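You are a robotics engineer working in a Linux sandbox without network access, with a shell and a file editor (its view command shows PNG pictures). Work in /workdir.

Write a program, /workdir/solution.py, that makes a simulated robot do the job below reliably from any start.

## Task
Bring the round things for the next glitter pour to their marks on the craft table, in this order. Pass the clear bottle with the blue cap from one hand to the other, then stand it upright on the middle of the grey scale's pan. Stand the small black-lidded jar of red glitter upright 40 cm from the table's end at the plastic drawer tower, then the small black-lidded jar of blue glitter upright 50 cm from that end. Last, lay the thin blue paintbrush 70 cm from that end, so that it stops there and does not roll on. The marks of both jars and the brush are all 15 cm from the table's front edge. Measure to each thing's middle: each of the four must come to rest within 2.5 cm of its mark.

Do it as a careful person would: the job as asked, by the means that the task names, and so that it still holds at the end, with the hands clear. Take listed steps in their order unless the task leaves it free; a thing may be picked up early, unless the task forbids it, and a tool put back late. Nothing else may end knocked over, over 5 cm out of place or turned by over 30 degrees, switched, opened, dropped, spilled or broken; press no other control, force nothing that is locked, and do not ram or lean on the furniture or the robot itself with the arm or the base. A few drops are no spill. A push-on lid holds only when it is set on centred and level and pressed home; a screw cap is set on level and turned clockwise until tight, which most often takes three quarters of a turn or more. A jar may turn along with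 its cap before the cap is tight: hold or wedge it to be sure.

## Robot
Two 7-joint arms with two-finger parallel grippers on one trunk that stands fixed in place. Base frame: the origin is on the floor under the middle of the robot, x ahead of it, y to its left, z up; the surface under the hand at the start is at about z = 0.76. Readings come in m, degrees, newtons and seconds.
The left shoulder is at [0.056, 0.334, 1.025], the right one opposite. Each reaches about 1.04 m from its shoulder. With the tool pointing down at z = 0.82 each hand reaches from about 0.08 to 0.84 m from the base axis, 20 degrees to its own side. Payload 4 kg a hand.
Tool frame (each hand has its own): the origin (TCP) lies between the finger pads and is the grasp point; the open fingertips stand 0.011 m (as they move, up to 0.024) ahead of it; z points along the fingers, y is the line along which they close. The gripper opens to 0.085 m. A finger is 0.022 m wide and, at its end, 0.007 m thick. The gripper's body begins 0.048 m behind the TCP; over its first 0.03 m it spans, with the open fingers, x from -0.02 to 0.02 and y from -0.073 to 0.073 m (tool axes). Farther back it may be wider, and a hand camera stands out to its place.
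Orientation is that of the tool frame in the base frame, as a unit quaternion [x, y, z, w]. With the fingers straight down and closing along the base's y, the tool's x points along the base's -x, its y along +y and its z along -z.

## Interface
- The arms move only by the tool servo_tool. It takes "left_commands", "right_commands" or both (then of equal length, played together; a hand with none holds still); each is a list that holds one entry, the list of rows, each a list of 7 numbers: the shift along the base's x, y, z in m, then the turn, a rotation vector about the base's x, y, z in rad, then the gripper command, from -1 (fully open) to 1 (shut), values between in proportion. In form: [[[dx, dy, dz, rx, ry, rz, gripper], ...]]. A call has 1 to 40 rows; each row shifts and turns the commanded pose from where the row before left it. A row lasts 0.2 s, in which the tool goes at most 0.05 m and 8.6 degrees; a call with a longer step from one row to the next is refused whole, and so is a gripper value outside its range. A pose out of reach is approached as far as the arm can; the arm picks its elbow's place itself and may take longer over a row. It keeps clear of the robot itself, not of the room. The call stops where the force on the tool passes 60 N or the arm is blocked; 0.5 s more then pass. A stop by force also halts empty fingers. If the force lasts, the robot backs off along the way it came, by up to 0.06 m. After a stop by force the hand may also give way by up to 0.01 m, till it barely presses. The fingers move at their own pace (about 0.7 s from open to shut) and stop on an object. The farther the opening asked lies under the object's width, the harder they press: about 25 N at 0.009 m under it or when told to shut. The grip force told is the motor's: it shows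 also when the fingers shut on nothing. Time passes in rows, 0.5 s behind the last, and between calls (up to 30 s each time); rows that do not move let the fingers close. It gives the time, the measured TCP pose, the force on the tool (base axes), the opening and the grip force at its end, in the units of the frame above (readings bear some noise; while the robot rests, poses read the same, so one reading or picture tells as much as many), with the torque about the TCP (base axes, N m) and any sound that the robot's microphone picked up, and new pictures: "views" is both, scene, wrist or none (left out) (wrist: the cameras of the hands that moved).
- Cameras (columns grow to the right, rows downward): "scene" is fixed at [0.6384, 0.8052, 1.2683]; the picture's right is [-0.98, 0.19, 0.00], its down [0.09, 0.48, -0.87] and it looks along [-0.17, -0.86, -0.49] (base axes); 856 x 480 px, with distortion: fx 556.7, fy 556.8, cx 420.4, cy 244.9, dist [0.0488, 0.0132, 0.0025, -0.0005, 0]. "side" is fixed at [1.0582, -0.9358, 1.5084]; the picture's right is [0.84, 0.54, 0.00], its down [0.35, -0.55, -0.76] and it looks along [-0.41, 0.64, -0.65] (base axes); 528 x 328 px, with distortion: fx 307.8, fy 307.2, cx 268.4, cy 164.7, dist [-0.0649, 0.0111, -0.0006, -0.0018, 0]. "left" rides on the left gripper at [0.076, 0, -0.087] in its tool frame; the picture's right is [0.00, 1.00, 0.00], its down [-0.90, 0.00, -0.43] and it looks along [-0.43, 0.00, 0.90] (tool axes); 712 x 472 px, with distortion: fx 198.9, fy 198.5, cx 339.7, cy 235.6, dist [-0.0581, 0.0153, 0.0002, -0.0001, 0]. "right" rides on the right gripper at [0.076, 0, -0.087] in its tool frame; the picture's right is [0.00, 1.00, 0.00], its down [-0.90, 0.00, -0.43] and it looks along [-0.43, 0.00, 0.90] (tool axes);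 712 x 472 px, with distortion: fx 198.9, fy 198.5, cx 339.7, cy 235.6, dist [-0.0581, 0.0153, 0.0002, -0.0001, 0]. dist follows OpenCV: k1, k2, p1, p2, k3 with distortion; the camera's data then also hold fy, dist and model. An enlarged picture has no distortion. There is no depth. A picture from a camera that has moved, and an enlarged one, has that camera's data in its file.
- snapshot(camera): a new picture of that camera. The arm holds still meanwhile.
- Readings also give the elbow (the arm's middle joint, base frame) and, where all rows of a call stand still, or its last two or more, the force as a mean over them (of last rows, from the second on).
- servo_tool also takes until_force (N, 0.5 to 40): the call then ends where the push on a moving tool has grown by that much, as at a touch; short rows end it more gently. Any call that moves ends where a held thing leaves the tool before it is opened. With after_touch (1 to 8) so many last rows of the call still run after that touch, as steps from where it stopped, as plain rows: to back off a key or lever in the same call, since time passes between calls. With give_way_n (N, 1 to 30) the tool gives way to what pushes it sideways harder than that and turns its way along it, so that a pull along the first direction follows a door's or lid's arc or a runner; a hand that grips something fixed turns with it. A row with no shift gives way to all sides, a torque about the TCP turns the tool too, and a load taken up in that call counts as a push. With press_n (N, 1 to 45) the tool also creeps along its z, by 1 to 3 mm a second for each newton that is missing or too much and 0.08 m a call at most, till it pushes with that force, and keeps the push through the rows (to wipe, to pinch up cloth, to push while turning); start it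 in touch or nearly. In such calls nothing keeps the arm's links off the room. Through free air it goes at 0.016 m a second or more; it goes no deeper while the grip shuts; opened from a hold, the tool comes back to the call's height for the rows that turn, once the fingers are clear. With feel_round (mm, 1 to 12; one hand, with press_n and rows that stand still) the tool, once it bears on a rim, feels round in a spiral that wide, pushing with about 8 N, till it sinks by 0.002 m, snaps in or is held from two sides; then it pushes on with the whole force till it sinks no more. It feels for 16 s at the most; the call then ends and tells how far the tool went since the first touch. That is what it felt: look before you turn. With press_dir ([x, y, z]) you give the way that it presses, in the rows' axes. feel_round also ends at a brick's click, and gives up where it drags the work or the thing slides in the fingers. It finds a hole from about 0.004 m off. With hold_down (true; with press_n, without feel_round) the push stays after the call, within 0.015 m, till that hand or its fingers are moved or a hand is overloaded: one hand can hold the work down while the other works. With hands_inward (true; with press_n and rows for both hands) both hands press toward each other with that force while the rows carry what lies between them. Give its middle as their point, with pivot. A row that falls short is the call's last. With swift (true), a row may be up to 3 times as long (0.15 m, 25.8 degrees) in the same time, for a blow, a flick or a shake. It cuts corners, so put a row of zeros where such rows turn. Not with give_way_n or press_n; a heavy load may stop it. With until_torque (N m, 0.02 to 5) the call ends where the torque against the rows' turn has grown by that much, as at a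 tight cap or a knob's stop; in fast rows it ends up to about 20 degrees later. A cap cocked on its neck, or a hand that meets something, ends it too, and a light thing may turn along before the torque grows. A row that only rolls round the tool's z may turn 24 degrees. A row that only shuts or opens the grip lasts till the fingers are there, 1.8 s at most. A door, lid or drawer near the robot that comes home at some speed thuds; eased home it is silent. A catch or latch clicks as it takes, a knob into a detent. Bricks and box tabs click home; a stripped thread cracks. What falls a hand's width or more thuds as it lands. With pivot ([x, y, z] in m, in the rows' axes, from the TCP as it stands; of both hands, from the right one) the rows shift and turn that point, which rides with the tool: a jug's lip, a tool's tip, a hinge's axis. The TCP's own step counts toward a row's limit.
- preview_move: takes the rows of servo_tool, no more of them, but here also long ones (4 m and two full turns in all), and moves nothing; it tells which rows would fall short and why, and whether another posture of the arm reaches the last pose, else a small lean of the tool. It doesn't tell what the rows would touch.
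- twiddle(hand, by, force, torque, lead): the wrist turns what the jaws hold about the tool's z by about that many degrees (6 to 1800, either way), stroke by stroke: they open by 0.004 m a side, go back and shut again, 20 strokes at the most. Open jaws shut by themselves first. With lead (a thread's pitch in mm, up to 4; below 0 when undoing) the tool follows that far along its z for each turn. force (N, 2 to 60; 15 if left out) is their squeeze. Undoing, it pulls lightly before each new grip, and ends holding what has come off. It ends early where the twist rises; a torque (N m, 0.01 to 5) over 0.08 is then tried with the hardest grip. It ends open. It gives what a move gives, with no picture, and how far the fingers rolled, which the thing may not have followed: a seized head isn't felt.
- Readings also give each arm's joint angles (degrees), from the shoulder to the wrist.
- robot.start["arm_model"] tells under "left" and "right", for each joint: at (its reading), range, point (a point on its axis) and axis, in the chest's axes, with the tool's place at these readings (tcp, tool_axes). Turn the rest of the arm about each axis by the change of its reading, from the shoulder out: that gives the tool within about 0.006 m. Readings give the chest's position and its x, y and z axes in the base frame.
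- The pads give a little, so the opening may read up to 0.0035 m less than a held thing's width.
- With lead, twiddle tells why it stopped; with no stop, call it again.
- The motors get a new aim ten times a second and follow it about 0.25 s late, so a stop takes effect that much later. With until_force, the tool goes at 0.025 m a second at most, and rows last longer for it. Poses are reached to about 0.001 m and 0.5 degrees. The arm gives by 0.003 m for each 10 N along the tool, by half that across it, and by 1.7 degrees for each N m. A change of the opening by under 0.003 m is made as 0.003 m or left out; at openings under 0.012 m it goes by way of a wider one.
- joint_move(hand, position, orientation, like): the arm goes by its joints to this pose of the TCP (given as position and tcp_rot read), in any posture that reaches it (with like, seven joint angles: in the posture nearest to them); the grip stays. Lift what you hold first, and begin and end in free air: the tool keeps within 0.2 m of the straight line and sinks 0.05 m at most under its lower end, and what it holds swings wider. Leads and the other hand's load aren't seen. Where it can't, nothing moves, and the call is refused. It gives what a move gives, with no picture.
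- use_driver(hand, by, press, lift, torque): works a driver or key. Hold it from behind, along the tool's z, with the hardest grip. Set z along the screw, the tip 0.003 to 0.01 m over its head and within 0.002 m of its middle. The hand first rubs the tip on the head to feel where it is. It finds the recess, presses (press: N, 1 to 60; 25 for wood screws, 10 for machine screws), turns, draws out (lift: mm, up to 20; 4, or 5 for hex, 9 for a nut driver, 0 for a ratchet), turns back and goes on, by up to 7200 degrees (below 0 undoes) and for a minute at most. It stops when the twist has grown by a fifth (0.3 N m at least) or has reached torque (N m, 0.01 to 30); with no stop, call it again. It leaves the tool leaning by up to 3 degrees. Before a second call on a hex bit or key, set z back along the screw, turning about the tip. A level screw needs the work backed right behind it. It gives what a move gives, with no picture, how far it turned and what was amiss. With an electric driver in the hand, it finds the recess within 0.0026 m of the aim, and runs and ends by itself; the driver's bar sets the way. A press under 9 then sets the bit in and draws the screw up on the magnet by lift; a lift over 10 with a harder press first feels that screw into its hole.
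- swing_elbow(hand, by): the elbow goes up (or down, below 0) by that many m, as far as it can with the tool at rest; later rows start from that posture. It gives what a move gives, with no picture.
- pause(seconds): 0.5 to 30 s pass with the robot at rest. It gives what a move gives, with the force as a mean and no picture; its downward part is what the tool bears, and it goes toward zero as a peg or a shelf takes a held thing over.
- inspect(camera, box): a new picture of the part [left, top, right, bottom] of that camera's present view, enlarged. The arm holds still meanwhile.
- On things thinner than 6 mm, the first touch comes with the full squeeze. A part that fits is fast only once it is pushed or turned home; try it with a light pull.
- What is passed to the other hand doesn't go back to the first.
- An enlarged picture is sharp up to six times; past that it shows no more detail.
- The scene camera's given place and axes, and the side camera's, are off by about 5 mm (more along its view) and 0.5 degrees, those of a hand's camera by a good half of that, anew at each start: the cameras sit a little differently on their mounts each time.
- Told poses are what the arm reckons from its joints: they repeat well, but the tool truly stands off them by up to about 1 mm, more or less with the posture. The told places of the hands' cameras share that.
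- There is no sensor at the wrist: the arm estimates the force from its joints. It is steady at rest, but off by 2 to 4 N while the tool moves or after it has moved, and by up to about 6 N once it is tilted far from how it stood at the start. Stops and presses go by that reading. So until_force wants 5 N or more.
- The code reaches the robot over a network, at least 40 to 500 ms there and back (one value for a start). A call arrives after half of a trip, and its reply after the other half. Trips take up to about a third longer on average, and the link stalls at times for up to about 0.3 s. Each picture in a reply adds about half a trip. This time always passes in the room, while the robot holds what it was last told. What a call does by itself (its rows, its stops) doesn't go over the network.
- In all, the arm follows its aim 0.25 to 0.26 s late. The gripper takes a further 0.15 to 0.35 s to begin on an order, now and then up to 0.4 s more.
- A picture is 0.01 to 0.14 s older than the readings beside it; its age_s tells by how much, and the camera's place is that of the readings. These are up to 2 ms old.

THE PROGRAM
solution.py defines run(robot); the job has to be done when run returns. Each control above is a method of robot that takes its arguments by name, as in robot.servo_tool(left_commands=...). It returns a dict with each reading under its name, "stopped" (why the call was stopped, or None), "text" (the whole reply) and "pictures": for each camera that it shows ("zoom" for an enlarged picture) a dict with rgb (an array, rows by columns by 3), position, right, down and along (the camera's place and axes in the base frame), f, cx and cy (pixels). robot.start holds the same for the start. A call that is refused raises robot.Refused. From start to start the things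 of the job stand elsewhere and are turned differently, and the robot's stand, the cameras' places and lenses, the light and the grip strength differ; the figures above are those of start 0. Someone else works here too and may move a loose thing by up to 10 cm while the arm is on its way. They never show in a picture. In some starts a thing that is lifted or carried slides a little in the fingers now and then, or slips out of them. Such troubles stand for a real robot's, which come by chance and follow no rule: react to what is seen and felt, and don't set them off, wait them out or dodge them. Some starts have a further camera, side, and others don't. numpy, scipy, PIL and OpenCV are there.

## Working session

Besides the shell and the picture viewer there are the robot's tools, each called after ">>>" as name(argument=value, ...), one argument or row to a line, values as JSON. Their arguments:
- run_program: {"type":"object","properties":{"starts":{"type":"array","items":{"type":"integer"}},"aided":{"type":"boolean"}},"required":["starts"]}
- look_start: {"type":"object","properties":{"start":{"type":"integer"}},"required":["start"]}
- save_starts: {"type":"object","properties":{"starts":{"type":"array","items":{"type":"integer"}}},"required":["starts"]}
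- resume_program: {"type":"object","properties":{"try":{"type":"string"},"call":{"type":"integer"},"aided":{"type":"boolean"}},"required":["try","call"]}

Start 0 reads:
clock: 0.0
left_position: [0.4566, 0.2951, 1.0286]
left_tcp_rot: [0.0, 1.0, 0.0, 0.001]
left_ft_force: [0.0, 0.0, 0.0]
left_torque: [0.0, 0.0, 0.0]
left_width: 0.0852
left_finger_force: 0.1
left_joint angles: [-43.2, 31.8, -76.6, 92.7, 31.3, 80.6, 143.2]
left_elbow: [0.211, 0.4861, 1.386]
right_position: [0.5074, -0.1945, 1.0218]
right_tcp_rot: [0.0, 1.0, 0.0, 0.0]
right_ft_force: [0.0, 0.0, 0.0]
right_torque: [0.0, 0.0, 0.0]
right_width: 0.0852
right_finger_force: 0.0
right_joint angles: [-14.1, 31.4, -51.7, 80.9, 24.6, 79.4, 142.0]
right_elbow: [0.2671, -0.3899, 1.386]
chest position: [-0.0, 0.0, 1.0247]
chest axes: [[1.0, 0.0, 0.0], [0.0, 1.0, 0.0], [0.0, 0.0, 1.0]]
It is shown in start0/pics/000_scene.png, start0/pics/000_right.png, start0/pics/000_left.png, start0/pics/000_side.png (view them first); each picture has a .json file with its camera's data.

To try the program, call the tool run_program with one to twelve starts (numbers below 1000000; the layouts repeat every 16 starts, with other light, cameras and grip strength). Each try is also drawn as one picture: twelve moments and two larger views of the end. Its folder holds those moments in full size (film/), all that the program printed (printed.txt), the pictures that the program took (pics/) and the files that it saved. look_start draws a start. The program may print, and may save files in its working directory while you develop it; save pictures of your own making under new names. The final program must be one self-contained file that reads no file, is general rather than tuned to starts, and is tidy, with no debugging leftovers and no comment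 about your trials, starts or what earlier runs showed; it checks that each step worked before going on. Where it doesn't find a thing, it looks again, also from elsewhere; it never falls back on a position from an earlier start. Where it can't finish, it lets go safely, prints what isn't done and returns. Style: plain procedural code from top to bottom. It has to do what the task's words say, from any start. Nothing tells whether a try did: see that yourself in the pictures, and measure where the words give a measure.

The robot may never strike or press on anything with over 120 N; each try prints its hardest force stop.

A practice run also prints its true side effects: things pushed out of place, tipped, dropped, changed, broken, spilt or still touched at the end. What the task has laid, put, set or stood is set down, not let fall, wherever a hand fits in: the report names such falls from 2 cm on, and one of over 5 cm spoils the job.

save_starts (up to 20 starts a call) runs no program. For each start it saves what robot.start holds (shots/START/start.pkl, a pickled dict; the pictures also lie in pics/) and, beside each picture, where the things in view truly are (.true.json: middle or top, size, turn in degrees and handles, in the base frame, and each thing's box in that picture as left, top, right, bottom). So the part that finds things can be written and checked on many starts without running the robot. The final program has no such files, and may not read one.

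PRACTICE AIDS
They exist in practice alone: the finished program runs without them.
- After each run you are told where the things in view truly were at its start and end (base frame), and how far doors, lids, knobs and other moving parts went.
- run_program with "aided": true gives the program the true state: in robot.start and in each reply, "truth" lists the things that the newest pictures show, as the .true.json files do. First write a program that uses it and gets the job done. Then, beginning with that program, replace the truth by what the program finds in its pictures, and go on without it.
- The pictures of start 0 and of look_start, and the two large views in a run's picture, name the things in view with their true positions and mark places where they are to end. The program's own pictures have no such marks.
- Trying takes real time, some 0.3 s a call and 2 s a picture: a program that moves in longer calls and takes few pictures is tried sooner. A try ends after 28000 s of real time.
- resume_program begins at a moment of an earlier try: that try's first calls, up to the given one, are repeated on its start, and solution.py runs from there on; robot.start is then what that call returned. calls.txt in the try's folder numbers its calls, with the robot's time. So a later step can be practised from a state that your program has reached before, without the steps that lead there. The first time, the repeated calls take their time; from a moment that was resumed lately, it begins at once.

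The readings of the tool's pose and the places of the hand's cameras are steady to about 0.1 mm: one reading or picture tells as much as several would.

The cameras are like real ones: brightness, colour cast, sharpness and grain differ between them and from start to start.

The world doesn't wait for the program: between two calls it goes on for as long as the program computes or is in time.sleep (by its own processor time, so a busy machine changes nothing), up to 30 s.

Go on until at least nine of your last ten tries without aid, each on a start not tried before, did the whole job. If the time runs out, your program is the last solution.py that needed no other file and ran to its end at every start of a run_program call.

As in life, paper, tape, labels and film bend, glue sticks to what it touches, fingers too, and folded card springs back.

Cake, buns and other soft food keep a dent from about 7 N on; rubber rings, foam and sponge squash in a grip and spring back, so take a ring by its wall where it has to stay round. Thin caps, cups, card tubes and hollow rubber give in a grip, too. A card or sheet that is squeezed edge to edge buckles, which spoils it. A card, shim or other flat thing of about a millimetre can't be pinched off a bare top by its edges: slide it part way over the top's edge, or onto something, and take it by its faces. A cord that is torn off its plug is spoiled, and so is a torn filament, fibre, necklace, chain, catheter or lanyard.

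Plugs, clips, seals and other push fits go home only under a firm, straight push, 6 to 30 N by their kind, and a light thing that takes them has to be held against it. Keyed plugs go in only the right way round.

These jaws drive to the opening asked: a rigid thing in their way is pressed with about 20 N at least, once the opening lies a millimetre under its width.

```bash
cd /workdir; ls -laR . | head -50; cat start0/pics/*.json; nproc; free -g; python3 -V; python3 -c "import cv2, scipy, numpy; print(cv2.__version__, scipy.__version__, numpy.__version__)"; pip list 2>/dev/null
```

```text
.:
total 16
drwxr-xr-x  4 agent agent 4096 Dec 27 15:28 .
drwxr-xr-x 22 root  root  4096 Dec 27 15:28 ..
drwxr-xr-x  2 agent agent 4096 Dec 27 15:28 pics
drwxr-xr-x  3 agent agent 4096 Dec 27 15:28 start0

./pics:
total 8
drwxr-xr-x 2 agent agent 4096 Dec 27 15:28 .
drwxr-xr-x 4 agent agent 4096 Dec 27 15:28 ..

./start0:
total 12
drwxr-xr-x 3 agent agent 4096 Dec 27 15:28 .
drwxr-xr-x 4 agent agent 4096 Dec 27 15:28 ..
drwxr-xr-x 2 agent agent 4096 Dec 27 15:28 pics

./start0/pics:
total 1892
drwxr-xr-x 2 agent agent   4096 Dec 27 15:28 .
drwxr-xr-x 3 agent agent   4096 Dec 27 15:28 ..
-rw-r--r-- 1 agent agent    273 Jan  1  1970 000_left.json
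-rw-r--r-- 1 agent agent 503438 Jan  1  1970 000_left.png
-rw-r--r-- 1 agent agent    272 Jan  1  1970 000_right.json
-rw-r--r-- 1 agent agent 530472 Jan  1  1970 000_right.png
-rw-r--r-- 1 agent agent    276 Jan  1  1970 000_scene.json
-rw-r--r-- 1 agent agent 590335 Jan  1  1970 000_scene.png
-rw-r--r-- 1 agent agent    277 Jan  1  1970 000_side.json
-rw-r--r-- 1 agent agent 279719 Jan  1  1970 000_side.png
{"position": [0.3797, 0.2949, 1.1148], "right": [-0.0013, 1.0, -0.0007], "down": [0.9022, 0.0015, 0.4313], "along": [0.4313, -0.0, -0.9022], "f": 198.9, "cx": 339.7, "cy": 235.6, "fy": 198.5, "dist": [-0.0581, 0.0153, 0.0002, -0.0001, 0], "model": "radial", "age_s": 0.133}{"position": [0.4304, -0.1951, 1.1082], "right": [-0.0007, 1.0, -0.0], "down": [0.9024, 0.0006, 0.4309], "along": [0.4309, 0.0002, -0.9024], "f": 198.9, "cx": 339.7, "cy": 235.6, "fy": 198.5, "dist": [-0.0581, 0.0153, 0.0002, -0.0001, 0], "model": "radial", "age_s": 0.12}{"position": [0.6384, 0.8052, 1.2683], "right": [-0.9815, 0.1916, 0.0], "down": [0.0932, 0.4774, -0.8737], "along": [-0.1674, -0.8575, -0.4864], "f": 556.7, "cx": 420.4, "cy": 244.9, "fy": 556.8, "dist": [0.0488, 0.0132, 0.0025, -0.0005, 0], "model": "radial", "age_s": 0.118}{"position": [1.0582, -0.9358, 1.5084], "right": [0.8392, 0.5438, 0.0], "down": [0.3537, -0.5459, -0.7595], "along": [-0.413, 0.6374, -0.6505], "f": 307.8, "cx": 268.4, "cy": 164.7, "fy": 307.2, "dist": [-0.0649, 0.0111, -0.0006, -0.0018, 0], "model": "radial", "age_s": 0.122}2
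               total        used        free      shared  buff/cache   available
Mem:               3           0           3           0           0           3
Swap:              0           0           0
Python 3.13.15
4.12.0 1.16.1 2.3.5
```

View /workdir/start0/pics/000_scene.png

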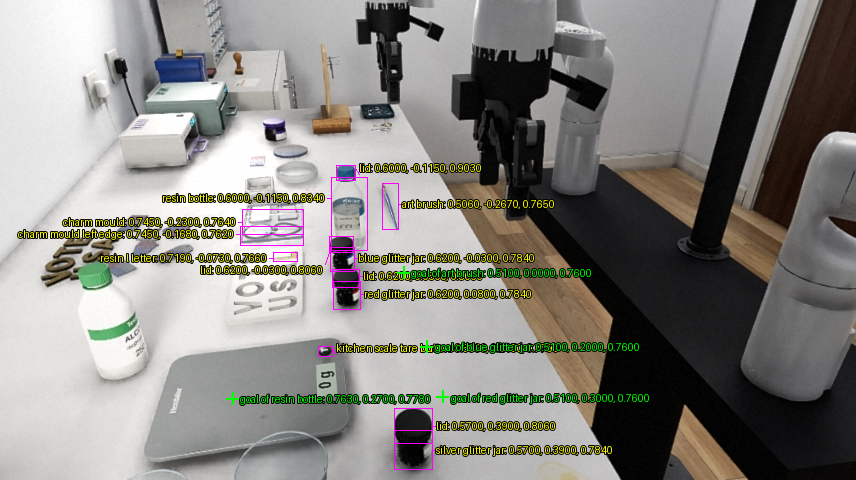

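View /workdir/start0/pics/000_right.png

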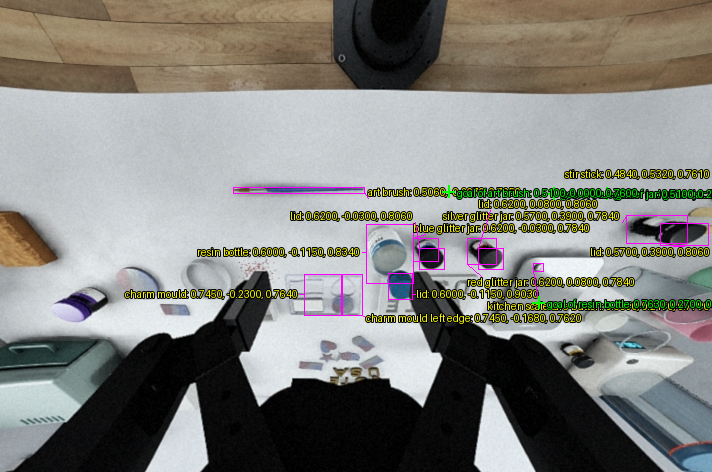

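View /workdir/start0/pics/000_left.png

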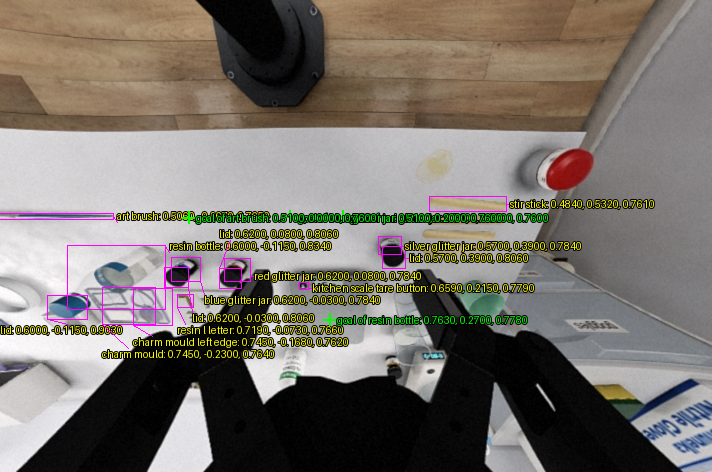

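View /workdir/start0/pics/000_side.png

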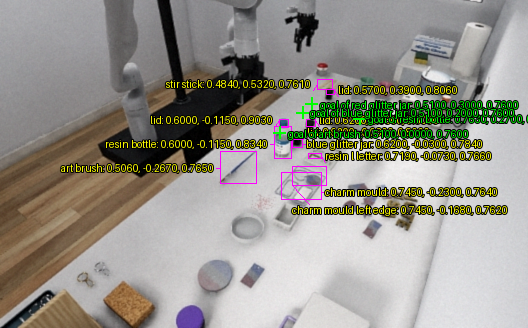

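>>> save_starts(
  starts=[0,1,2,3,4,5,6,7,8,9,10,11,12,13,14,15],
)

```text
shots/0: start.pkl, pics/000_scene.true.json, pics/000_right.true.json, pics/000_left.true.json, pics/000_side.true.json
shots/1: start.pkl, pics/000_scene.true.json, pics/000_right.true.json, pics/000_left.true.json, pics/000_side.true.json
shots/2: start.pkl, pics/000_scene.true.json, pics/000_right.true.json, pics/000_left.true.json, pics/000_side.true.json
shots/3: start.pkl, pics/000_scene.true.json, pics/000_right.true.json, pics/000_left.true.json, pics/000_side.true.json
shots/4: start.pkl, pics/000_scene.true.json, pics/000_right.true.json, pics/000_left.true.json, pics/000_side.true.json
shots/5: start.pkl, pics/000_scene.true.json, pics/000_right.true.json, pics/000_left.true.json, pics/000_side.true.json
shots/6: start.pkl, pics/000_scene.true.json, pics/000_right.true.json, pics/000_left.true.json, pics/000_side.true.json
shots/7: start.pkl, pics/000_scene.true.json, pics/000_right.true.json, pics/000_left.true.json, pics/000_side.true.json
shots/8: start.pkl, pics/000_scene.true.json, pics/000_right.true.json, pics/000_left.true.json, pics/000_side.true.json
shots/9: start.pkl, pics/000_scene.true.json, pics/000_right.true.json, pics/000_left.true.json, pics/000_side.true.json
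shots/10: start.pkl, pics/000_scene.true.json, pics/000_right.true.json, pics/000_left.true.json, pics/000_side.true.json
shots/11: start.pkl, pics/000_scene.true.json, pics/000_right.true.json, pics/000_left.true.json, pics/000_side.true.json
shots/12: start.pkl, pics/000_scene.true.json, pics/000_right.true.json, pics/000_left.true.json, pics/000_side.true.json
shots/13: start.pkl, pics/000_scene.true.json, pics/000_right.true.json, pics/000_left.true.json, pics/000_side.true.json
shots/14: start.pkl, pics/000_scene.true.json, pics/000_right.true.json, pics/000_left.true.json, pics/000_side.true.json
shots/15: start.pkl, pics/000_scene.true.json, pics/000_right.true.json, pics/000_left.true.json, pics/000_side.true.json
```

```bash
cd /workdir; ls -R shots/0 shots/1; cat shots/0/pics/000_scene.true.json; echo; python3 -c "
import pickle
s=pickle.load(open('shots/0/start.pkl','rb'))
for k,v in s.items():
    if k=='pictures':
        for c,p in v.items(): print(c,{a:(b if a!='rgb' else b.shape) for a,b in p.items()})
    else: print(k,repr(v))
"
```

```text
shots/0:
pics
start.pkl

shots/0/pics:
000_left.json
000_left.png
000_left.true.json
000_right.json
000_right.png
000_right.true.json
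000_scene.json
000_scene.png
000_scene.true.json
000_side.json
000_side.png
000_side.true.json

shots/1:
pics
start.pkl

shots/1/pics:
000_left.json
000_left.png
000_left.true.json
000_right.json
000_right.png
000_right.true.json
000_scene.json
000_scene.png
000_scene.true.json
000_side.json
000_side.png
000_side.true.json
{"time_s": 0.0, "things": [{"name": "resin bottle", "centre": [0.6, -0.115, 0.834], "size": [0.058, 0.058, 0.148], "yaw": -18.0, "tilt": 0, "foot_top_z": [0.76, 0.908], "box": [331, 177, 367, 250]}, {"name": "kitchen scale pan", "top": [0.763, 0.27, 0.778], "size": [0.146, 0.14], "yaw": -90.0}, {"name": "red glitter jar", "centre": [0.62, 0.08, 0.784], "size": [0.04, 0.04, 0.048], "yaw": -90.0, "tilt": 0, "foot_top_z": [0.76, 0.808], "box": [333, 281, 360, 309]}, {"name": "table front strip", "top": [0.49, -0.2, 0.76], "size": [1.12, 0.25], "yaw": -90.0}, {"name": "blue glitter jar", "centre": [0.62, -0.03, 0.784], "size": [0.04, 0.04, 0.048], "yaw": -90.0, "tilt": 0, "foot_top_z": [0.76, 0.808], "box": [330, 247, 354, 271]}, {"name": "art brush", "centre": [0.506, -0.267, 0.765], "size": [0.225, 0.009, 0.01], "yaw": -90.0, "tilt": 0, "foot_top_z": [0.76, 0.77], "box": [382, 183, 398, 229]}, {"name": "lid", "centre": [0.6, -0.115, 0.903], "size": [0.032, 0.032, 0.016], "yaw": -18.0, "tilt": 0, "foot_top_z": [0.895, 0.911], "box": [336, 165, 355, 180]}, {"name": "lid", "centre": [0.57, 0.39, 0.806], "size": [0.04, 0.04, 0.01], "yaw": -90.0, "tilt": 0, "foot_top_z": [0.801, 0.811], "box": [394, 408, 432, 443]}, {"name": "silver glitter jar", "centre": [0.57, 0.39, 0.784], "size": [0.04, 0.04, 0.048], "yaw": -90.0, "tilt": 0, "foot_top_z": [0.76, 0.808], "box": [394, 430, 432, 469]}, {"name": "lid", "centre": [0.62, -0.03, 0.806], "size": [0.04, 0.04, 0.01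], "yaw": -90.0, "tilt": 0, "foot_top_z": [0.801, 0.811], "box": [329, 236, 353, 252]}, {"name": "kitchen scale tare button", "centre": [0.659, 0.215, 0.779], "handles": [[0.659, 0.215, 0.781]], "moves": "slides", "axis": [0.0, 0.0, -1.0], "now": -0.0, "shut_open": [0.0, 0.002], "box": [318, 346, 332, 356]}, {"name": "lid", "centre": [0.62, 0.08, 0.806], "size": [0.04, 0.04, 0.01], "yaw": -90.0, "tilt": 0, "foot_top_z": [0.801, 0.811], "box": [332, 269, 359, 287]}, {"name": "resin l letter", "centre": [0.719, -0.073, 0.766], "size": [0.027, 0.04, 0.006], "yaw": -90.0, "tilt": 0, "foot_top_z": [0.762, 0.769], "box": [273, 252, 297, 261]}, {"name": "charm mould left edge", "centre": [0.745, -0.168, 0.762], "moves": "turns", "axis": [-1.0, 0.0, 0.0], "pivot": [0.745, -0.19, 0.76], "now": 0.0, "shut_open": [0.0, 80.0], "box": [240, 226, 303, 245]}, {"name": "charm mould", "centre": [0.745, -0.23, 0.764], "size": [0.08, 0.115, 0.008], "yaw": -90.0, "tilt": 0, "foot_top_z": [0.76, 0.767], "box": [242, 209, 303, 234]}, {"name": "stir stick", "centre": [0.484, 0.532, 0.761], "size": [0.15, 0.018, 0.002], "yaw": -94.0, "tilt": 0, "foot_top_z": [0.76, 0.762]}]}
stopped None
text 'clock: 0.0\nleft_position: [0.4566, 0.2951, 1.0286]\nleft_tcp_rot: [0.0, 1.0, 0.0, 0.001]\nleft_ft_force: [0.0, 0.0, 0.0]\nleft_torque: [0.0, 0.0, 0.0]\nleft_width: 0.0852\nleft_finger_force: 0.1\nleft_joint angles: [-43.2, 31.8, -76.6, 92.7, 31.3, 80.6, 143.2]\nleft_elbow: [0.211, 0.4861, 1.386]\nright_position: [0.5074, -0.1945, 1.0218]\nright_tcp_rot: [0.0, 1.0, 0.0, 0.0]\nright_ft_force: [0.0, 0.0, 0.0]\nright_torque: [0.0, 0.0, 0.0]\nright_width: 0.0852\nright_finger_force: 0.0\nright_joint angles: [-14.1, 31.4, -51.7, 80.9, 24.6, 79.4, 142.0]\nright_elbow: [0.2671, -0.3899, 1.386]\nchest position: [-0.0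, 0.0, 1.0247]\nchest axes: [[1.0, 0.0, 0.0], [0.0, 1.0, 0.0], [0.0, 0.0, 1.0]]'
clock 0.0
left_position [0.4566, 0.2951, 1.0286]
left_tcp_rot [0.0, 1.0, 0.0, 0.001]
left_ft_force [0.0, 0.0, 0.0]
left_torque [0.0, 0.0, 0.0]
left_width 0.0852
left_finger_force 0.1
left_joint angles [-43.2, 31.8, -76.6, 92.7, 31.3, 80.6, 143.2]
left_elbow [0.211, 0.4861, 1.386]
right_position [0.5074, -0.1945, 1.0218]
right_tcp_rot [0.0, 1.0, 0.0, 0.0]
right_ft_force [0.0, 0.0, 0.0]
right_torque [0.0, 0.0, 0.0]
right_width 0.0852
right_finger_force 0.0
right_joint angles [-14.1, 31.4, -51.7, 80.9, 24.6, 79.4, 142.0]
right_elbow [0.2671, -0.3899, 1.386]
chest position [-0.0, 0.0, 1.0247]
chest axes [[1.0, 0.0, 0.0], [0.0, 1.0, 0.0], [0.0, 0.0, 1.0]]
scene {'position': array([0.6384, 0.8052, 1.2683]), 'right': array([-0.9815,  0.1916,  0.    ]), 'down': array([ 0.0932,  0.4774, -0.8737]), 'along': array([-0.1674, -0.8575, -0.4864]), 'f': 556.7, 'cx': 420.4, 'cy': 244.9, 'fy': 556.8, 'dist': array([ 0.0488,  0.0132,  0.0025, -0.0005,  0.    ]), 'model': 'radial', 'age_s': 0.118, 'rgb': (480, 856, 3)}
right {'position': array([ 0.4304, -0.1951,  1.1082]), 'right': array([-7.e-04,  1.e+00, -0.e+00]), 'down': array([9.024e-01, 6.000e-04, 4.309e-01]), 'along': array([ 4.309e-01,  2.000e-04, -9.024e-01]), 'f': 198.9, 'cx': 339.7, 'cy': 235.6, 'fy': 198.5, 'dist': array([-0.0581,  0.0153,  0.0002, -0.0001,  0.    ]), 'model': 'radial', 'age_s': 0.12, 'rgb': (472, 712, 3)}
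left {'position': array([0.3797, 0.2949, 1.1148]), 'right': array([-1.3e-03,  1.0e+00, -7.0e-04]), 'down': array([0.9022, 0.0015, 0.4313]), 'along': array([ 0.4313, -0.    , -0.9022]), 'f': 198.9, 'cx': 339.7, 'cy': 235.6, 'fy': 198.5, 'dist': array([-0.0581,  0.0153,  0.0002, -0.0001,  0.    ]), 'model': 'radial', 'age_s': 0.133, 'rgb': (472, 712, 3)}
side {'position': array([ 1.0582, -0.9358,  1.5084]), 'right': array([0.8392, 0.5438, 0.    ]), 'down': array([ 0.3537, -0.5459, -0.7595]), 'along': array([-0.413 ,  0.6374, -0.6505]), 'f': 307.8, 'cx': 268.4, 'cy': 164.7, 'fy': 307.2, 'dist': array([-0.0649,  0.0111, -0.0006, -0.0018,  0.    ]), 'model': 'radial', 'age_s': 0.122, 'rgb': (328, 528, 3)}
arm_model {'left': {'at': [-43.23, 31.79, -76.58, 92.7, 31.31, 80.59, 143.24], 'range': [[-175.0, 175.0], [-126.0, 126.0], [-175.0, 175.0], [2.0, 145.0], [-175.0, 175.0], [-117.0, 117.0], [-175.0, 175.0]], 'point': [[0.06, 0.33, -0.1284], [0.0563, 0.3339, 0.0], [0.1327, 0.4145, 0.1788], [0.2106, 0.4857, 0.3609], [0.3727, 0.3581, 0.3303], [0.4564, 0.2954, 0.3132], [0.4565, 0.2952, 0.1457]], 'axis': [[0.0, 0.0, -1.0], [-0.685, 0.7286, 0.0], [0.3839, 0.3609, 0.85], [0.4433, 0.7354, -0.5125], [0.791, -0.5899, -0.1622], [0.5979, 0.8016, 0.0003], [0.0012, -0.0005, -1.0]], 'slides': [False, False, False, False, False, False, False], 'tcp': [0.4566, 0.2952, 0.0037], 'tool_axes': [[-1.0, -0.0008, -0.0012], [-0.0008, 1.0, -0.0005], [0.0012, -0.0005, -1.0]]}, 'right': {'at': [-14.06, 31.44, -51.71, 80.88, 24.63, 79.36, 142.04], 'range': [[-175.0, 175.0], [-126.0, 126.0], [-175.0, 175.0], [2.0, 145.0], [-175.0, 175.0], [-117.0, 117.0], [-175.0, 175.0]], 'point': [[0.06, -0.33, -0.1284], [0.0587, -0.3352, 0.0], [0.1636, -0.3681, 0.1795], [0.2669, -0.3899, 0.3616], [0.4252, -0.2589, 0.3258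], [0.5072, -0.1947, 0.3064], [0.5072, -0.1946, 0.1389]], 'axis': [[0.0, 0.0, 1.0], [0.243, 0.97, 0.0], [-0.506, 0.1268, -0.8532], [-0.4989, 0.7638, 0.4094], [-0.7749, -0.6048, 0.184], [-0.6153, 0.7883, -0.0002], [-0.0007, -0.0003, 1.0]], 'slides': [False, False, False, False, False, False, False], 'tcp': [0.5073, -0.1945, -0.0031], 'tool_axes': [[-1.0, -0.0002, -0.0007], [-0.0002, 1.0, 0.0003], [0.0007, 0.0003, -1.0]]}}
```

```bash
cd /workdir; cat > summ.py <<'E'
import pickle,json,glob,sys
for i in range(16):
    s=pickle.load(open(f'shots/{i}/start.pkl','rb'))
    T={}
    for f in glob.glob(f'shots/{i}/pics/*.true.json'):
        for t in json.load(open(f))['things']:
            if t['name']!='lid': T[t['name']]=t
    print('==',i,'L',s['left_position'],'R',s['right_position'],list(s['pictures']),s['pictures']['scene']['position'], s['chest position'])
    for n in sorted(T):
        t=T[n]
        if 'charm' in n or 'letter' in n or 'stir' in n: continue
        print('   ',n,t.get('centre',t.get('top')),t.get('size'),t.get('yaw'),t.get('tilt'))
E
python3 summ.py
```

```text
== 0 L [0.4566, 0.2951, 1.0286] R [0.5074, -0.1945, 1.0218] ['scene', 'right', 'left', 'side'] [0.6384 0.8052 1.2683] [-0.0, 0.0, 1.0247]
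    art brush [0.506, -0.267, 0.765] [0.225, 0.009, 0.01] -90.0 0
    blue glitter jar [0.62, -0.03, 0.784] [0.04, 0.04, 0.048] -90.0 0
    kitchen scale pan [0.763, 0.27, 0.778] [0.146, 0.14] -90.0 None
    kitchen scale tare button [0.659, 0.215, 0.779] None None None
    red glitter jar [0.62, 0.08, 0.784] [0.04, 0.04, 0.048] -90.0 0
    resin bottle [0.6, -0.115, 0.834] [0.058, 0.058, 0.148] -18.0 0
    silver glitter jar [0.57, 0.39, 0.784] [0.04, 0.04, 0.048] -90.0 0
    table front strip [0.49, -0.2, 0.76] [1.12, 0.25] -90.0 None
== 1 L [0.5415, 0.2598, 1.002] R [0.4448, -0.1154, 1.0842] ['scene', 'right', 'left', 'side'] [ 0.1652 -1.4408  1.4053] [-0.0001, -0.0, 1.025]
    art brush [0.42, -0.228, 0.765] [0.225, 0.009, 0.01] -90.0 0
    blue glitter jar [0.57, 0.02, 0.784] [0.04, 0.04, 0.048] -90.0 0
    kitchen scale [0.695, 0.32, 0.769] [0.17, 0.22, 0.018] -90.0 0
    kitchen scale pan [0.713, 0.32, 0.778] [0.146, 0.14] -90.0 None
    kitchen scale tare button [0.609, 0.265, 0.779] None None None
    mixing cup [0.65, 0.5, 0.803] [0.082, 0.08, 0.085] -90.0 0
    red glitter jar [0.57, 0.13, 0.784] [0.04, 0.04, 0.048] -90.0 0
    resin bottle [0.491, -0.306, 0.834] [0.058, 0.058, 0.148] -145.0 0
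    silver glitter jar [0.52, 0.44, 0.784] [0.04, 0.04, 0.048] -90.0 0
    table front strip [0.44, -0.15, 0.76] [1.12, 0.25] -90.0 None
== 2 L [0.4618, 0.2852, 1.0907] R [0.5035, -0.206, 1.0205] ['scene', 'right', 'left', 'side'] [0.2312 0.7434 1.2038] [0.0002, 0.0, 1.0246]
    art brush [0.488, -0.305, 0.765] [0.225, 0.009, 0.01] -90.0 0
    blue glitter jar [0.57, -0.08, 0.784] [0.04, 0.04, 0.048] -90.0 0
    kitchen scale pan [0.713, 0.22, 0.778] [0.146, 0.14] -90.0 None
    red glitter jar [0.57, 0.03, 0.784] [0.04, 0.04, 0.048] -90.0 0
    resin bottle [0.498, 0.033, 0.834] [0.058, 0.058, 0.148] -73.0 0
    silver glitter jar [0.52, 0.34, 0.784] [0.04, 0.04, 0.048] -90.0 0
    table front strip [0.44, -0.25, 0.76] [1.12, 0.25] -90.0 None
== 3 L [0.4523, 0.3004, 1.0538] R [0.4406, -0.1318, 1.0982] ['scene', 'right', 'left', 'side'] [ 0.9579 -1.0316  1.3225] [-0.0001, -0.0001, 1.0249]
    art brush [0.578, -0.195, 0.765] [0.225, 0.009, 0.01] -90.0 0
    blue glitter jar [0.67, 0.02, 0.784] [0.04, 0.04, 0.048] -90.0 0
    kitchen scale pan [0.813, 0.32, 0.778] [0.146, 0.14] -90.0 None
    kitchen scale tare button [0.709, 0.265, 0.779] None None None
    mixing cup [0.75, 0.5, 0.803] [0.082, 0.08, 0.085] -90.0 0
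    red glitter jar [0.67, 0.13, 0.784] [0.04, 0.04, 0.048] -90.0 0
    resin bottle [0.448, -0.201, 0.834] [0.058, 0.058, 0.148] -164.0 0
    silver glitter jar [0.62, 0.44, 0.784] [0.04, 0.04, 0.048] -90.0 0
    table front strip [0.54, -0.15, 0.76] [1.12, 0.25] -90.0 None
== 4 L [0.4988, 0.2161, 1.013] R [0.4141, -0.1999, 1.0829] ['scene', 'right', 'left', 'side'] [ 0.364  -1.284   1.1172] [0.0001, -0.0001, 1.0249]
    art brush [0.498, -0.312, 0.765] [0.225, 0.009, 0.01] -90.0 0
    blue glitter jar [0.57, -0.08, 0.784] [0.04, 0.04, 0.048] -90.0 0
    kitchen scale [0.695, 0.22, 0.769] [0.17, 0.22, 0.018] -90.0 0
    kitchen scale pan [0.713, 0.22, 0.778] [0.146, 0.14] -90.0 None
    kitchen scale tare button [0.609, 0.165, 0.779] None None None
    mixing cup [0.65, 0.4, 0.803] [0.082, 0.08, 0.085] -90.0 0
    red glitter jar [0.57, 0.03, 0.784] [0.04, 0.04, 0.048] -90.0 0
    resin bottle [0.406, -0.238, 0.834] [0.058, 0.058, 0.148] -59.0 0
    silver glitter jar [0.52, 0.34, 0.784] [0.04, 0.04, 0.048] -90.0 0
    table front strip [0.44, -0.25, 0.76] [1.12, 0.25] -90.0 None
== 5 L [0.474, 0.2653, 1.073] R [0.4343, -0.1508, 1.0998] ['scene', 'right', 'left', 'side'] [ 1.0216 -1.0955  1.1624] [-0.0002, 0.0001, 1.0248]
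    art brush [0.484, -0.275, 0.765] [0.225, 0.009, 0.01] -90.0 0
    blue glitter jar [0.57, -0.03, 0.784] [0.04, 0.04, 0.048] -90.0 0
    kitchen scale [0.695, 0.27, 0.769] [0.17, 0.22, 0.018] -90.0 0
    kitchen scale pan [0.713, 0.27, 0.778] [0.146, 0.14] -90.0 None
    kitchen scale tare button [0.609, 0.215, 0.779] None None None
    mixing cup [0.65, 0.45, 0.803] [0.082, 0.08, 0.085] -90.0 0
    red glitter jar [0.57, 0.08, 0.784] [0.04, 0.04, 0.048] -90.0 0
    resin bottle [0.563, -0.239, 0.834] [0.058, 0.058, 0.148] -75.0 0
    silver glitter jar [0.52, 0.39, 0.784] [0.04, 0.04, 0.048] -90.0 0
    table front strip [0.44, -0.2, 0.76] [1.12, 0.25] -90.0 None
== 6 L [0.4849, 0.2455, 1.0104] R [0.4283, -0.1675, 1.0915] ['scene', 'right', 'left', 'side'] [0.1073 1.0469 1.3849] [0.0, 0.0, 1.0248]
    art brush [0.544, -0.244, 0.765] [0.225, 0.009, 0.01] -90.0 0
    blue glitter jar [0.67, -0.03, 0.784] [0.04, 0.04, 0.048] -90.0 0
    kitchen scale [0.795, 0.27, 0.769] [0.17, 0.22, 0.018] -90.0 0
    kitchen scale pan [0.813, 0.27, 0.778] [0.146, 0.14] -90.0 None
    kitchen scale tare button [0.709, 0.215, 0.779] None None None
    mixing cup [0.75, 0.45, 0.803] [0.082, 0.08, 0.085] -90.0 0
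    red glitter jar [0.67, 0.08, 0.784] [0.04, 0.04, 0.048] -90.0 0
    resin bottle [0.604, -0.124, 0.834] [0.058, 0.058, 0.148] -32.0 0
    silver glitter jar [0.62, 0.39, 0.784] [0.04, 0.04, 0.048] -90.0 0
    table front strip [0.54, -0.2, 0.76] [1.12, 0.25] -90.0 None
== 7 L [0.4914, 0.2326, 1.0109] R [0.4401, -0.1329, 1.0981] ['scene', 'right', 'left', 'side'] [0.1261 0.761  1.1971] [-0.0, 0.0001, 1.0249]
    art brush [0.47, -0.265, 0.765] [0.225, 0.009, 0.01] -90.0 0
    blue glitter jar [0.57, -0.03, 0.784] [0.04, 0.04, 0.048] -90.0 0
    kitchen scale [0.695, 0.27, 0.769] [0.17, 0.22, 0.018] -90.0 0
    kitchen scale pan [0.713, 0.27, 0.778] [0.146, 0.14] -90.0 None
    kitchen scale tare button [0.609, 0.215, 0.779] None None None
    mixing cup [0.65, 0.45, 0.803] [0.082, 0.08, 0.085] -90.0 0
    red glitter jar [0.57, 0.08, 0.784] [0.04, 0.04, 0.048] -90.0 0
    resin bottle [0.529, -0.243, 0.834] [0.058, 0.058, 0.148] -86.0 0
    silver glitter jar [0.52, 0.39, 0.784] [0.04, 0.04, 0.048] -90.0 0
    table front strip [0.44, -0.2, 0.76] [1.12, 0.25] -90.0 None
== 8 L [0.4916, 0.2319, 1.0663] R [0.4437, -0.1224, 1.0861] ['scene', 'right', 'left', 'side'] [ 1.0821 -1.0372  1.2605] [0.0002, 0.0001, 1.0248]
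    art brush [0.539, -0.245, 0.765] [0.225, 0.009, 0.01] -90.0 0
    blue glitter jar [0.67, -0.03, 0.784] [0.04, 0.04, 0.048] -90.0 0
    kitchen scale [0.795, 0.27, 0.769] [0.17, 0.22, 0.018] -90.0 0
    kitchen scale pan [0.813, 0.27, 0.778] [0.146, 0.14] -90.0 None
    kitchen scale tare button [0.709, 0.215, 0.779] None None None
    mixing cup [0.75, 0.45, 0.803] [0.082, 0.08, 0.085] -90.0 0
    red glitter jar [0.67, 0.08, 0.784] [0.04, 0.04, 0.048] -90.0 0
    resin bottle [0.444, -0.067, 0.834] [0.058, 0.058, 0.148] 17.0 0
    silver glitter jar [0.62, 0.39, 0.784] [0.04, 0.04, 0.048] -90.0 0
    table front strip [0.54, -0.2, 0.76] [1.12, 0.25] -90.0 None
== 9 L [0.4977, 0.2182, 1.0317] R [0.4354, -0.1468, 1.0595] ['scene', 'right', 'left', 'side'] [0.92   0.7502 1.0879] [0.0001, -0.0, 1.0248]
    art brush [0.594, -0.291, 0.765] [0.225, 0.009, 0.01] -90.0 0
    blue glitter jar [0.67, -0.08, 0.784] [0.04, 0.04, 0.048] -90.0 0
    kitchen scale pan [0.813, 0.22, 0.778] [0.146, 0.14] -90.0 None
    kitchen scale tare button [0.709, 0.165, 0.779] None None None
    mixing cup [0.75, 0.4, 0.803] [0.082, 0.08, 0.085] -90.0 0
    red glitter jar [0.67, 0.03, 0.784] [0.04, 0.04, 0.048] -90.0 0
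    resin bottle [0.591, -0.119, 0.834] [0.058, 0.058, 0.148] -32.0 0
    silver glitter jar [0.62, 0.34, 0.784] [0.04, 0.04, 0.048] -90.0 0
    table front strip [0.54, -0.25, 0.76] [1.12, 0.25] -90.0 None
== 10 L [0.4206, 0.1867, 1.0862] R [0.4486, -0.1031, 1.104] ['scene', 'right', 'left', 'side'] [0.2869 0.7787 1.2584] [-0.0, 0.0002, 1.0248]
    art brush [0.467, -0.241, 0.765] [0.225, 0.009, 0.01] -90.0 0
    blue glitter jar [0.62, -0.03, 0.784] [0.04, 0.04, 0.048] -90.0 0
    kitchen scale pan [0.763, 0.27, 0.778] [0.146, 0.14] -90.0 None
    kitchen scale tare button [0.659, 0.215, 0.779] None None None
    red glitter jar [0.62, 0.08, 0.784] [0.04, 0.04, 0.048] -90.0 0
    resin bottle [0.579, -0.1, 0.834] [0.058, 0.058, 0.148] -98.0 0
    silver glitter jar [0.57, 0.39, 0.784] [0.04, 0.04, 0.048] -90.0 0
    table front strip [0.49, -0.2, 0.76] [1.12, 0.25] -90.0 None
== 11 L [0.4126, 0.2027, 1.0794] R [0.5079, -0.1929, 1.0453] ['scene', 'right', 'left', 'side'] [0.896  0.7321 1.1425] [0.0, -0.0, 1.0248]
    art brush [0.48, -0.31, 0.765] [0.225, 0.009, 0.01] -90.0 0
    blue glitter jar [0.62, -0.08, 0.784] [0.04, 0.04, 0.048] -90.0 0
    kitchen scale pan [0.763, 0.22, 0.778] [0.146, 0.14] -90.0 None
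    red glitter jar [0.62, 0.03, 0.784] [0.04, 0.04, 0.048] -90.0 0
    resin bottle [0.55, -0.264, 0.834] [0.058, 0.058, 0.148] 141.0 0
    silver glitter jar [0.57, 0.34, 0.784] [0.04, 0.04, 0.048] -90.0 0
    table front strip [0.49, -0.25, 0.76] [1.12, 0.25] -90.0 None
== 12 L [0.5089, 0.1919, 1.017] R [0.313, -0.5692, 1.1032] ['scene', 'right', 'left', 'side'] [ 0.9639 -1.1558  1.3542] [0.0001, 0.0001, 1.0249]
    art brush [0.576, -0.314, 0.765] [0.225, 0.009, 0.01] -90.0 0
    blue glitter jar [0.67, -0.08, 0.784] [0.04, 0.04, 0.048] -90.0 0
    kitchen scale [0.795, 0.22, 0.769] [0.17, 0.22, 0.018] -90.0 0
    kitchen scale pan [0.813, 0.22, 0.778] [0.146, 0.14] -90.0 None
    kitchen scale tare button [0.709, 0.165, 0.779] None None None
    mixing cup [0.75, 0.4, 0.803] [0.082, 0.08, 0.085] -90.0 0
    red glitter jar [0.67, 0.03, 0.784] [0.04, 0.04, 0.048] -90.0 0
    resin bottle [0.659, -0.169, 0.834] [0.058, 0.058, 0.148] 87.0 0
    silver glitter jar [0.62, 0.34, 0.784] [0.04, 0.04, 0.048] -90.0 0
    table front strip [0.54, -0.25, 0.76] [1.12, 0.25] -90.0 None
== 13 L [0.5042, 0.2039, 1.0214] R [0.4923, -0.2303, 1.0148] ['scene', 'right', 'left', 'side'] [0.285  0.8205 1.1421] [0.0001, 0.0001, 1.0248]
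    art brush [0.411, -0.265, 0.765] [0.225, 0.009, 0.01] -90.0 0
    blue glitter jar [0.57, -0.03, 0.784] [0.04, 0.04, 0.048] -90.0 0
    kitchen scale [0.695, 0.27, 0.769] [0.17, 0.22, 0.018] -90.0 0
    kitchen scale pan [0.713, 0.27, 0.778] [0.146, 0.14] -90.0 None
    kitchen scale tare button [0.609, 0.215, 0.779] None None None
    red glitter jar [0.57, 0.08, 0.784] [0.04, 0.04, 0.048] -90.0 0
    resin bottle [0.566, -0.327, 0.834] [0.058, 0.058, 0.148] -66.0 0
    silver glitter jar [0.52, 0.39, 0.784] [0.04, 0.04, 0.048] -90.0 0
    table front strip [0.44, -0.2, 0.76] [1.12, 0.25] -90.0 None
== 14 L [0.464, 0.3421, 1.0429] R [0.4453, -0.6041, 1.062] ['scene', 'right', 'left', 'side'] [0.0958 0.7013 1.3285] [0.0002, 0.0001, 1.0248]
    art brush [0.558, -0.225, 0.765] [0.225, 0.009, 0.01] -90.0 0
    blue glitter jar [0.67, 0.02, 0.784] [0.04, 0.04, 0.048] -90.0 0
    brass key clip [0.495, -0.806, 0.762] [0.03, 0.062, 0.006] -90.0 0
    kitchen scale pan [0.813, 0.32, 0.778] [0.146, 0.14] -90.0 None
    kitchen scale tare button [0.709, 0.265, 0.779] None None None
    red glitter jar [0.67, 0.13, 0.784] [0.04, 0.04, 0.048] -90.0 0
    resin bottle [0.657, -0.158, 0.834] [0.058, 0.058, 0.148] 23.0 0
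    silver glitter jar [0.62, 0.44, 0.784] [0.04, 0.04, 0.048] -90.0 0
    silver key clip [0.505, -0.761, 0.762] [0.03, 0.062, 0.006] -90.0 0
    table front strip [0.54, -0.15, 0.76] [1.12, 0.25] -90.0 None
== 15 L [0.4716, 0.2695, 1.0679] R [0.4552, -0.0633, 1.1061] ['scene', 'right', 'left', 'side'] [ 1.0677 -0.9271  1.3401] [0.0001, 0.0001, 1.025]
    art brush [0.539, -0.227, 0.765] [0.225, 0.009, 0.01] -90.0 0
    blue glitter jar [0.62, 0.02, 0.784] [0.04, 0.04, 0.048] -90.0 0
    kitchen scale [0.745, 0.32, 0.769] [0.17, 0.22, 0.018] -90.0 0
    kitchen scale pan [0.763, 0.32, 0.778] [0.146, 0.14] -90.0 None
    kitchen scale tare button [0.659, 0.265, 0.779] None None None
    mixing cup [0.7, 0.5, 0.803] [0.082, 0.08, 0.085] -90.0 0
    red glitter jar [0.62, 0.13, 0.784] [0.04, 0.04, 0.048] -90.0 0
    resin bottle [0.394, -0.067, 0.834] [0.058, 0.058, 0.148] -20.0 0
    silver glitter jar [0.57, 0.44, 0.784] [0.04, 0.04, 0.048] -90.0 0
    table front strip [0.49, -0.15, 0.76] [1.12, 0.25] -90.0 None
```

```bash
cd /workdir; mkdir -p v; cat > mont.py <<'E'
import cv2,sys,numpy as np
def mont(files,cols,out,scale=1.0,labels=None):
    ims=[cv2.imread(f) if isinstance(f,str) else f for f in files]
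    ims=[cv2.resize(i,None,fx=scale,fy=scale,interpolation=cv2.INTER_AREA if scale<1 else cv2.INTER_CUBIC) for i in ims]
    h=max(i.shape[0] for i in ims);w=max(i.shape[1] for i in ims)
    rows=(len(ims)+cols-1)//cols
    M=np.zeros((rows*h,cols*w,3),np.uint8)
    for k,i in enumerate(ims):
        r,c=divmod(k,cols);M[r*h:r*h+i.shape[0],c*w:c*w+i.shape[1]]=i
        if labels: cv2.putText(M,str(labels[k]),(c*w+4,r*h+16),0,0.55,(0,0,255),2)
    cv2.imwrite(out,M)
E
python3 -c "
from mont import *
mont([f'shots/{i}/pics/000_scene.png' for i in range(6)],2,'v/a.png',labels=list(range(6)))
mont([f'shots/{i}/pics/000_{c}.png' for i in range(3) for c in ('right','left')],2,'v/b.png')
"
```

```text
(no output)
```

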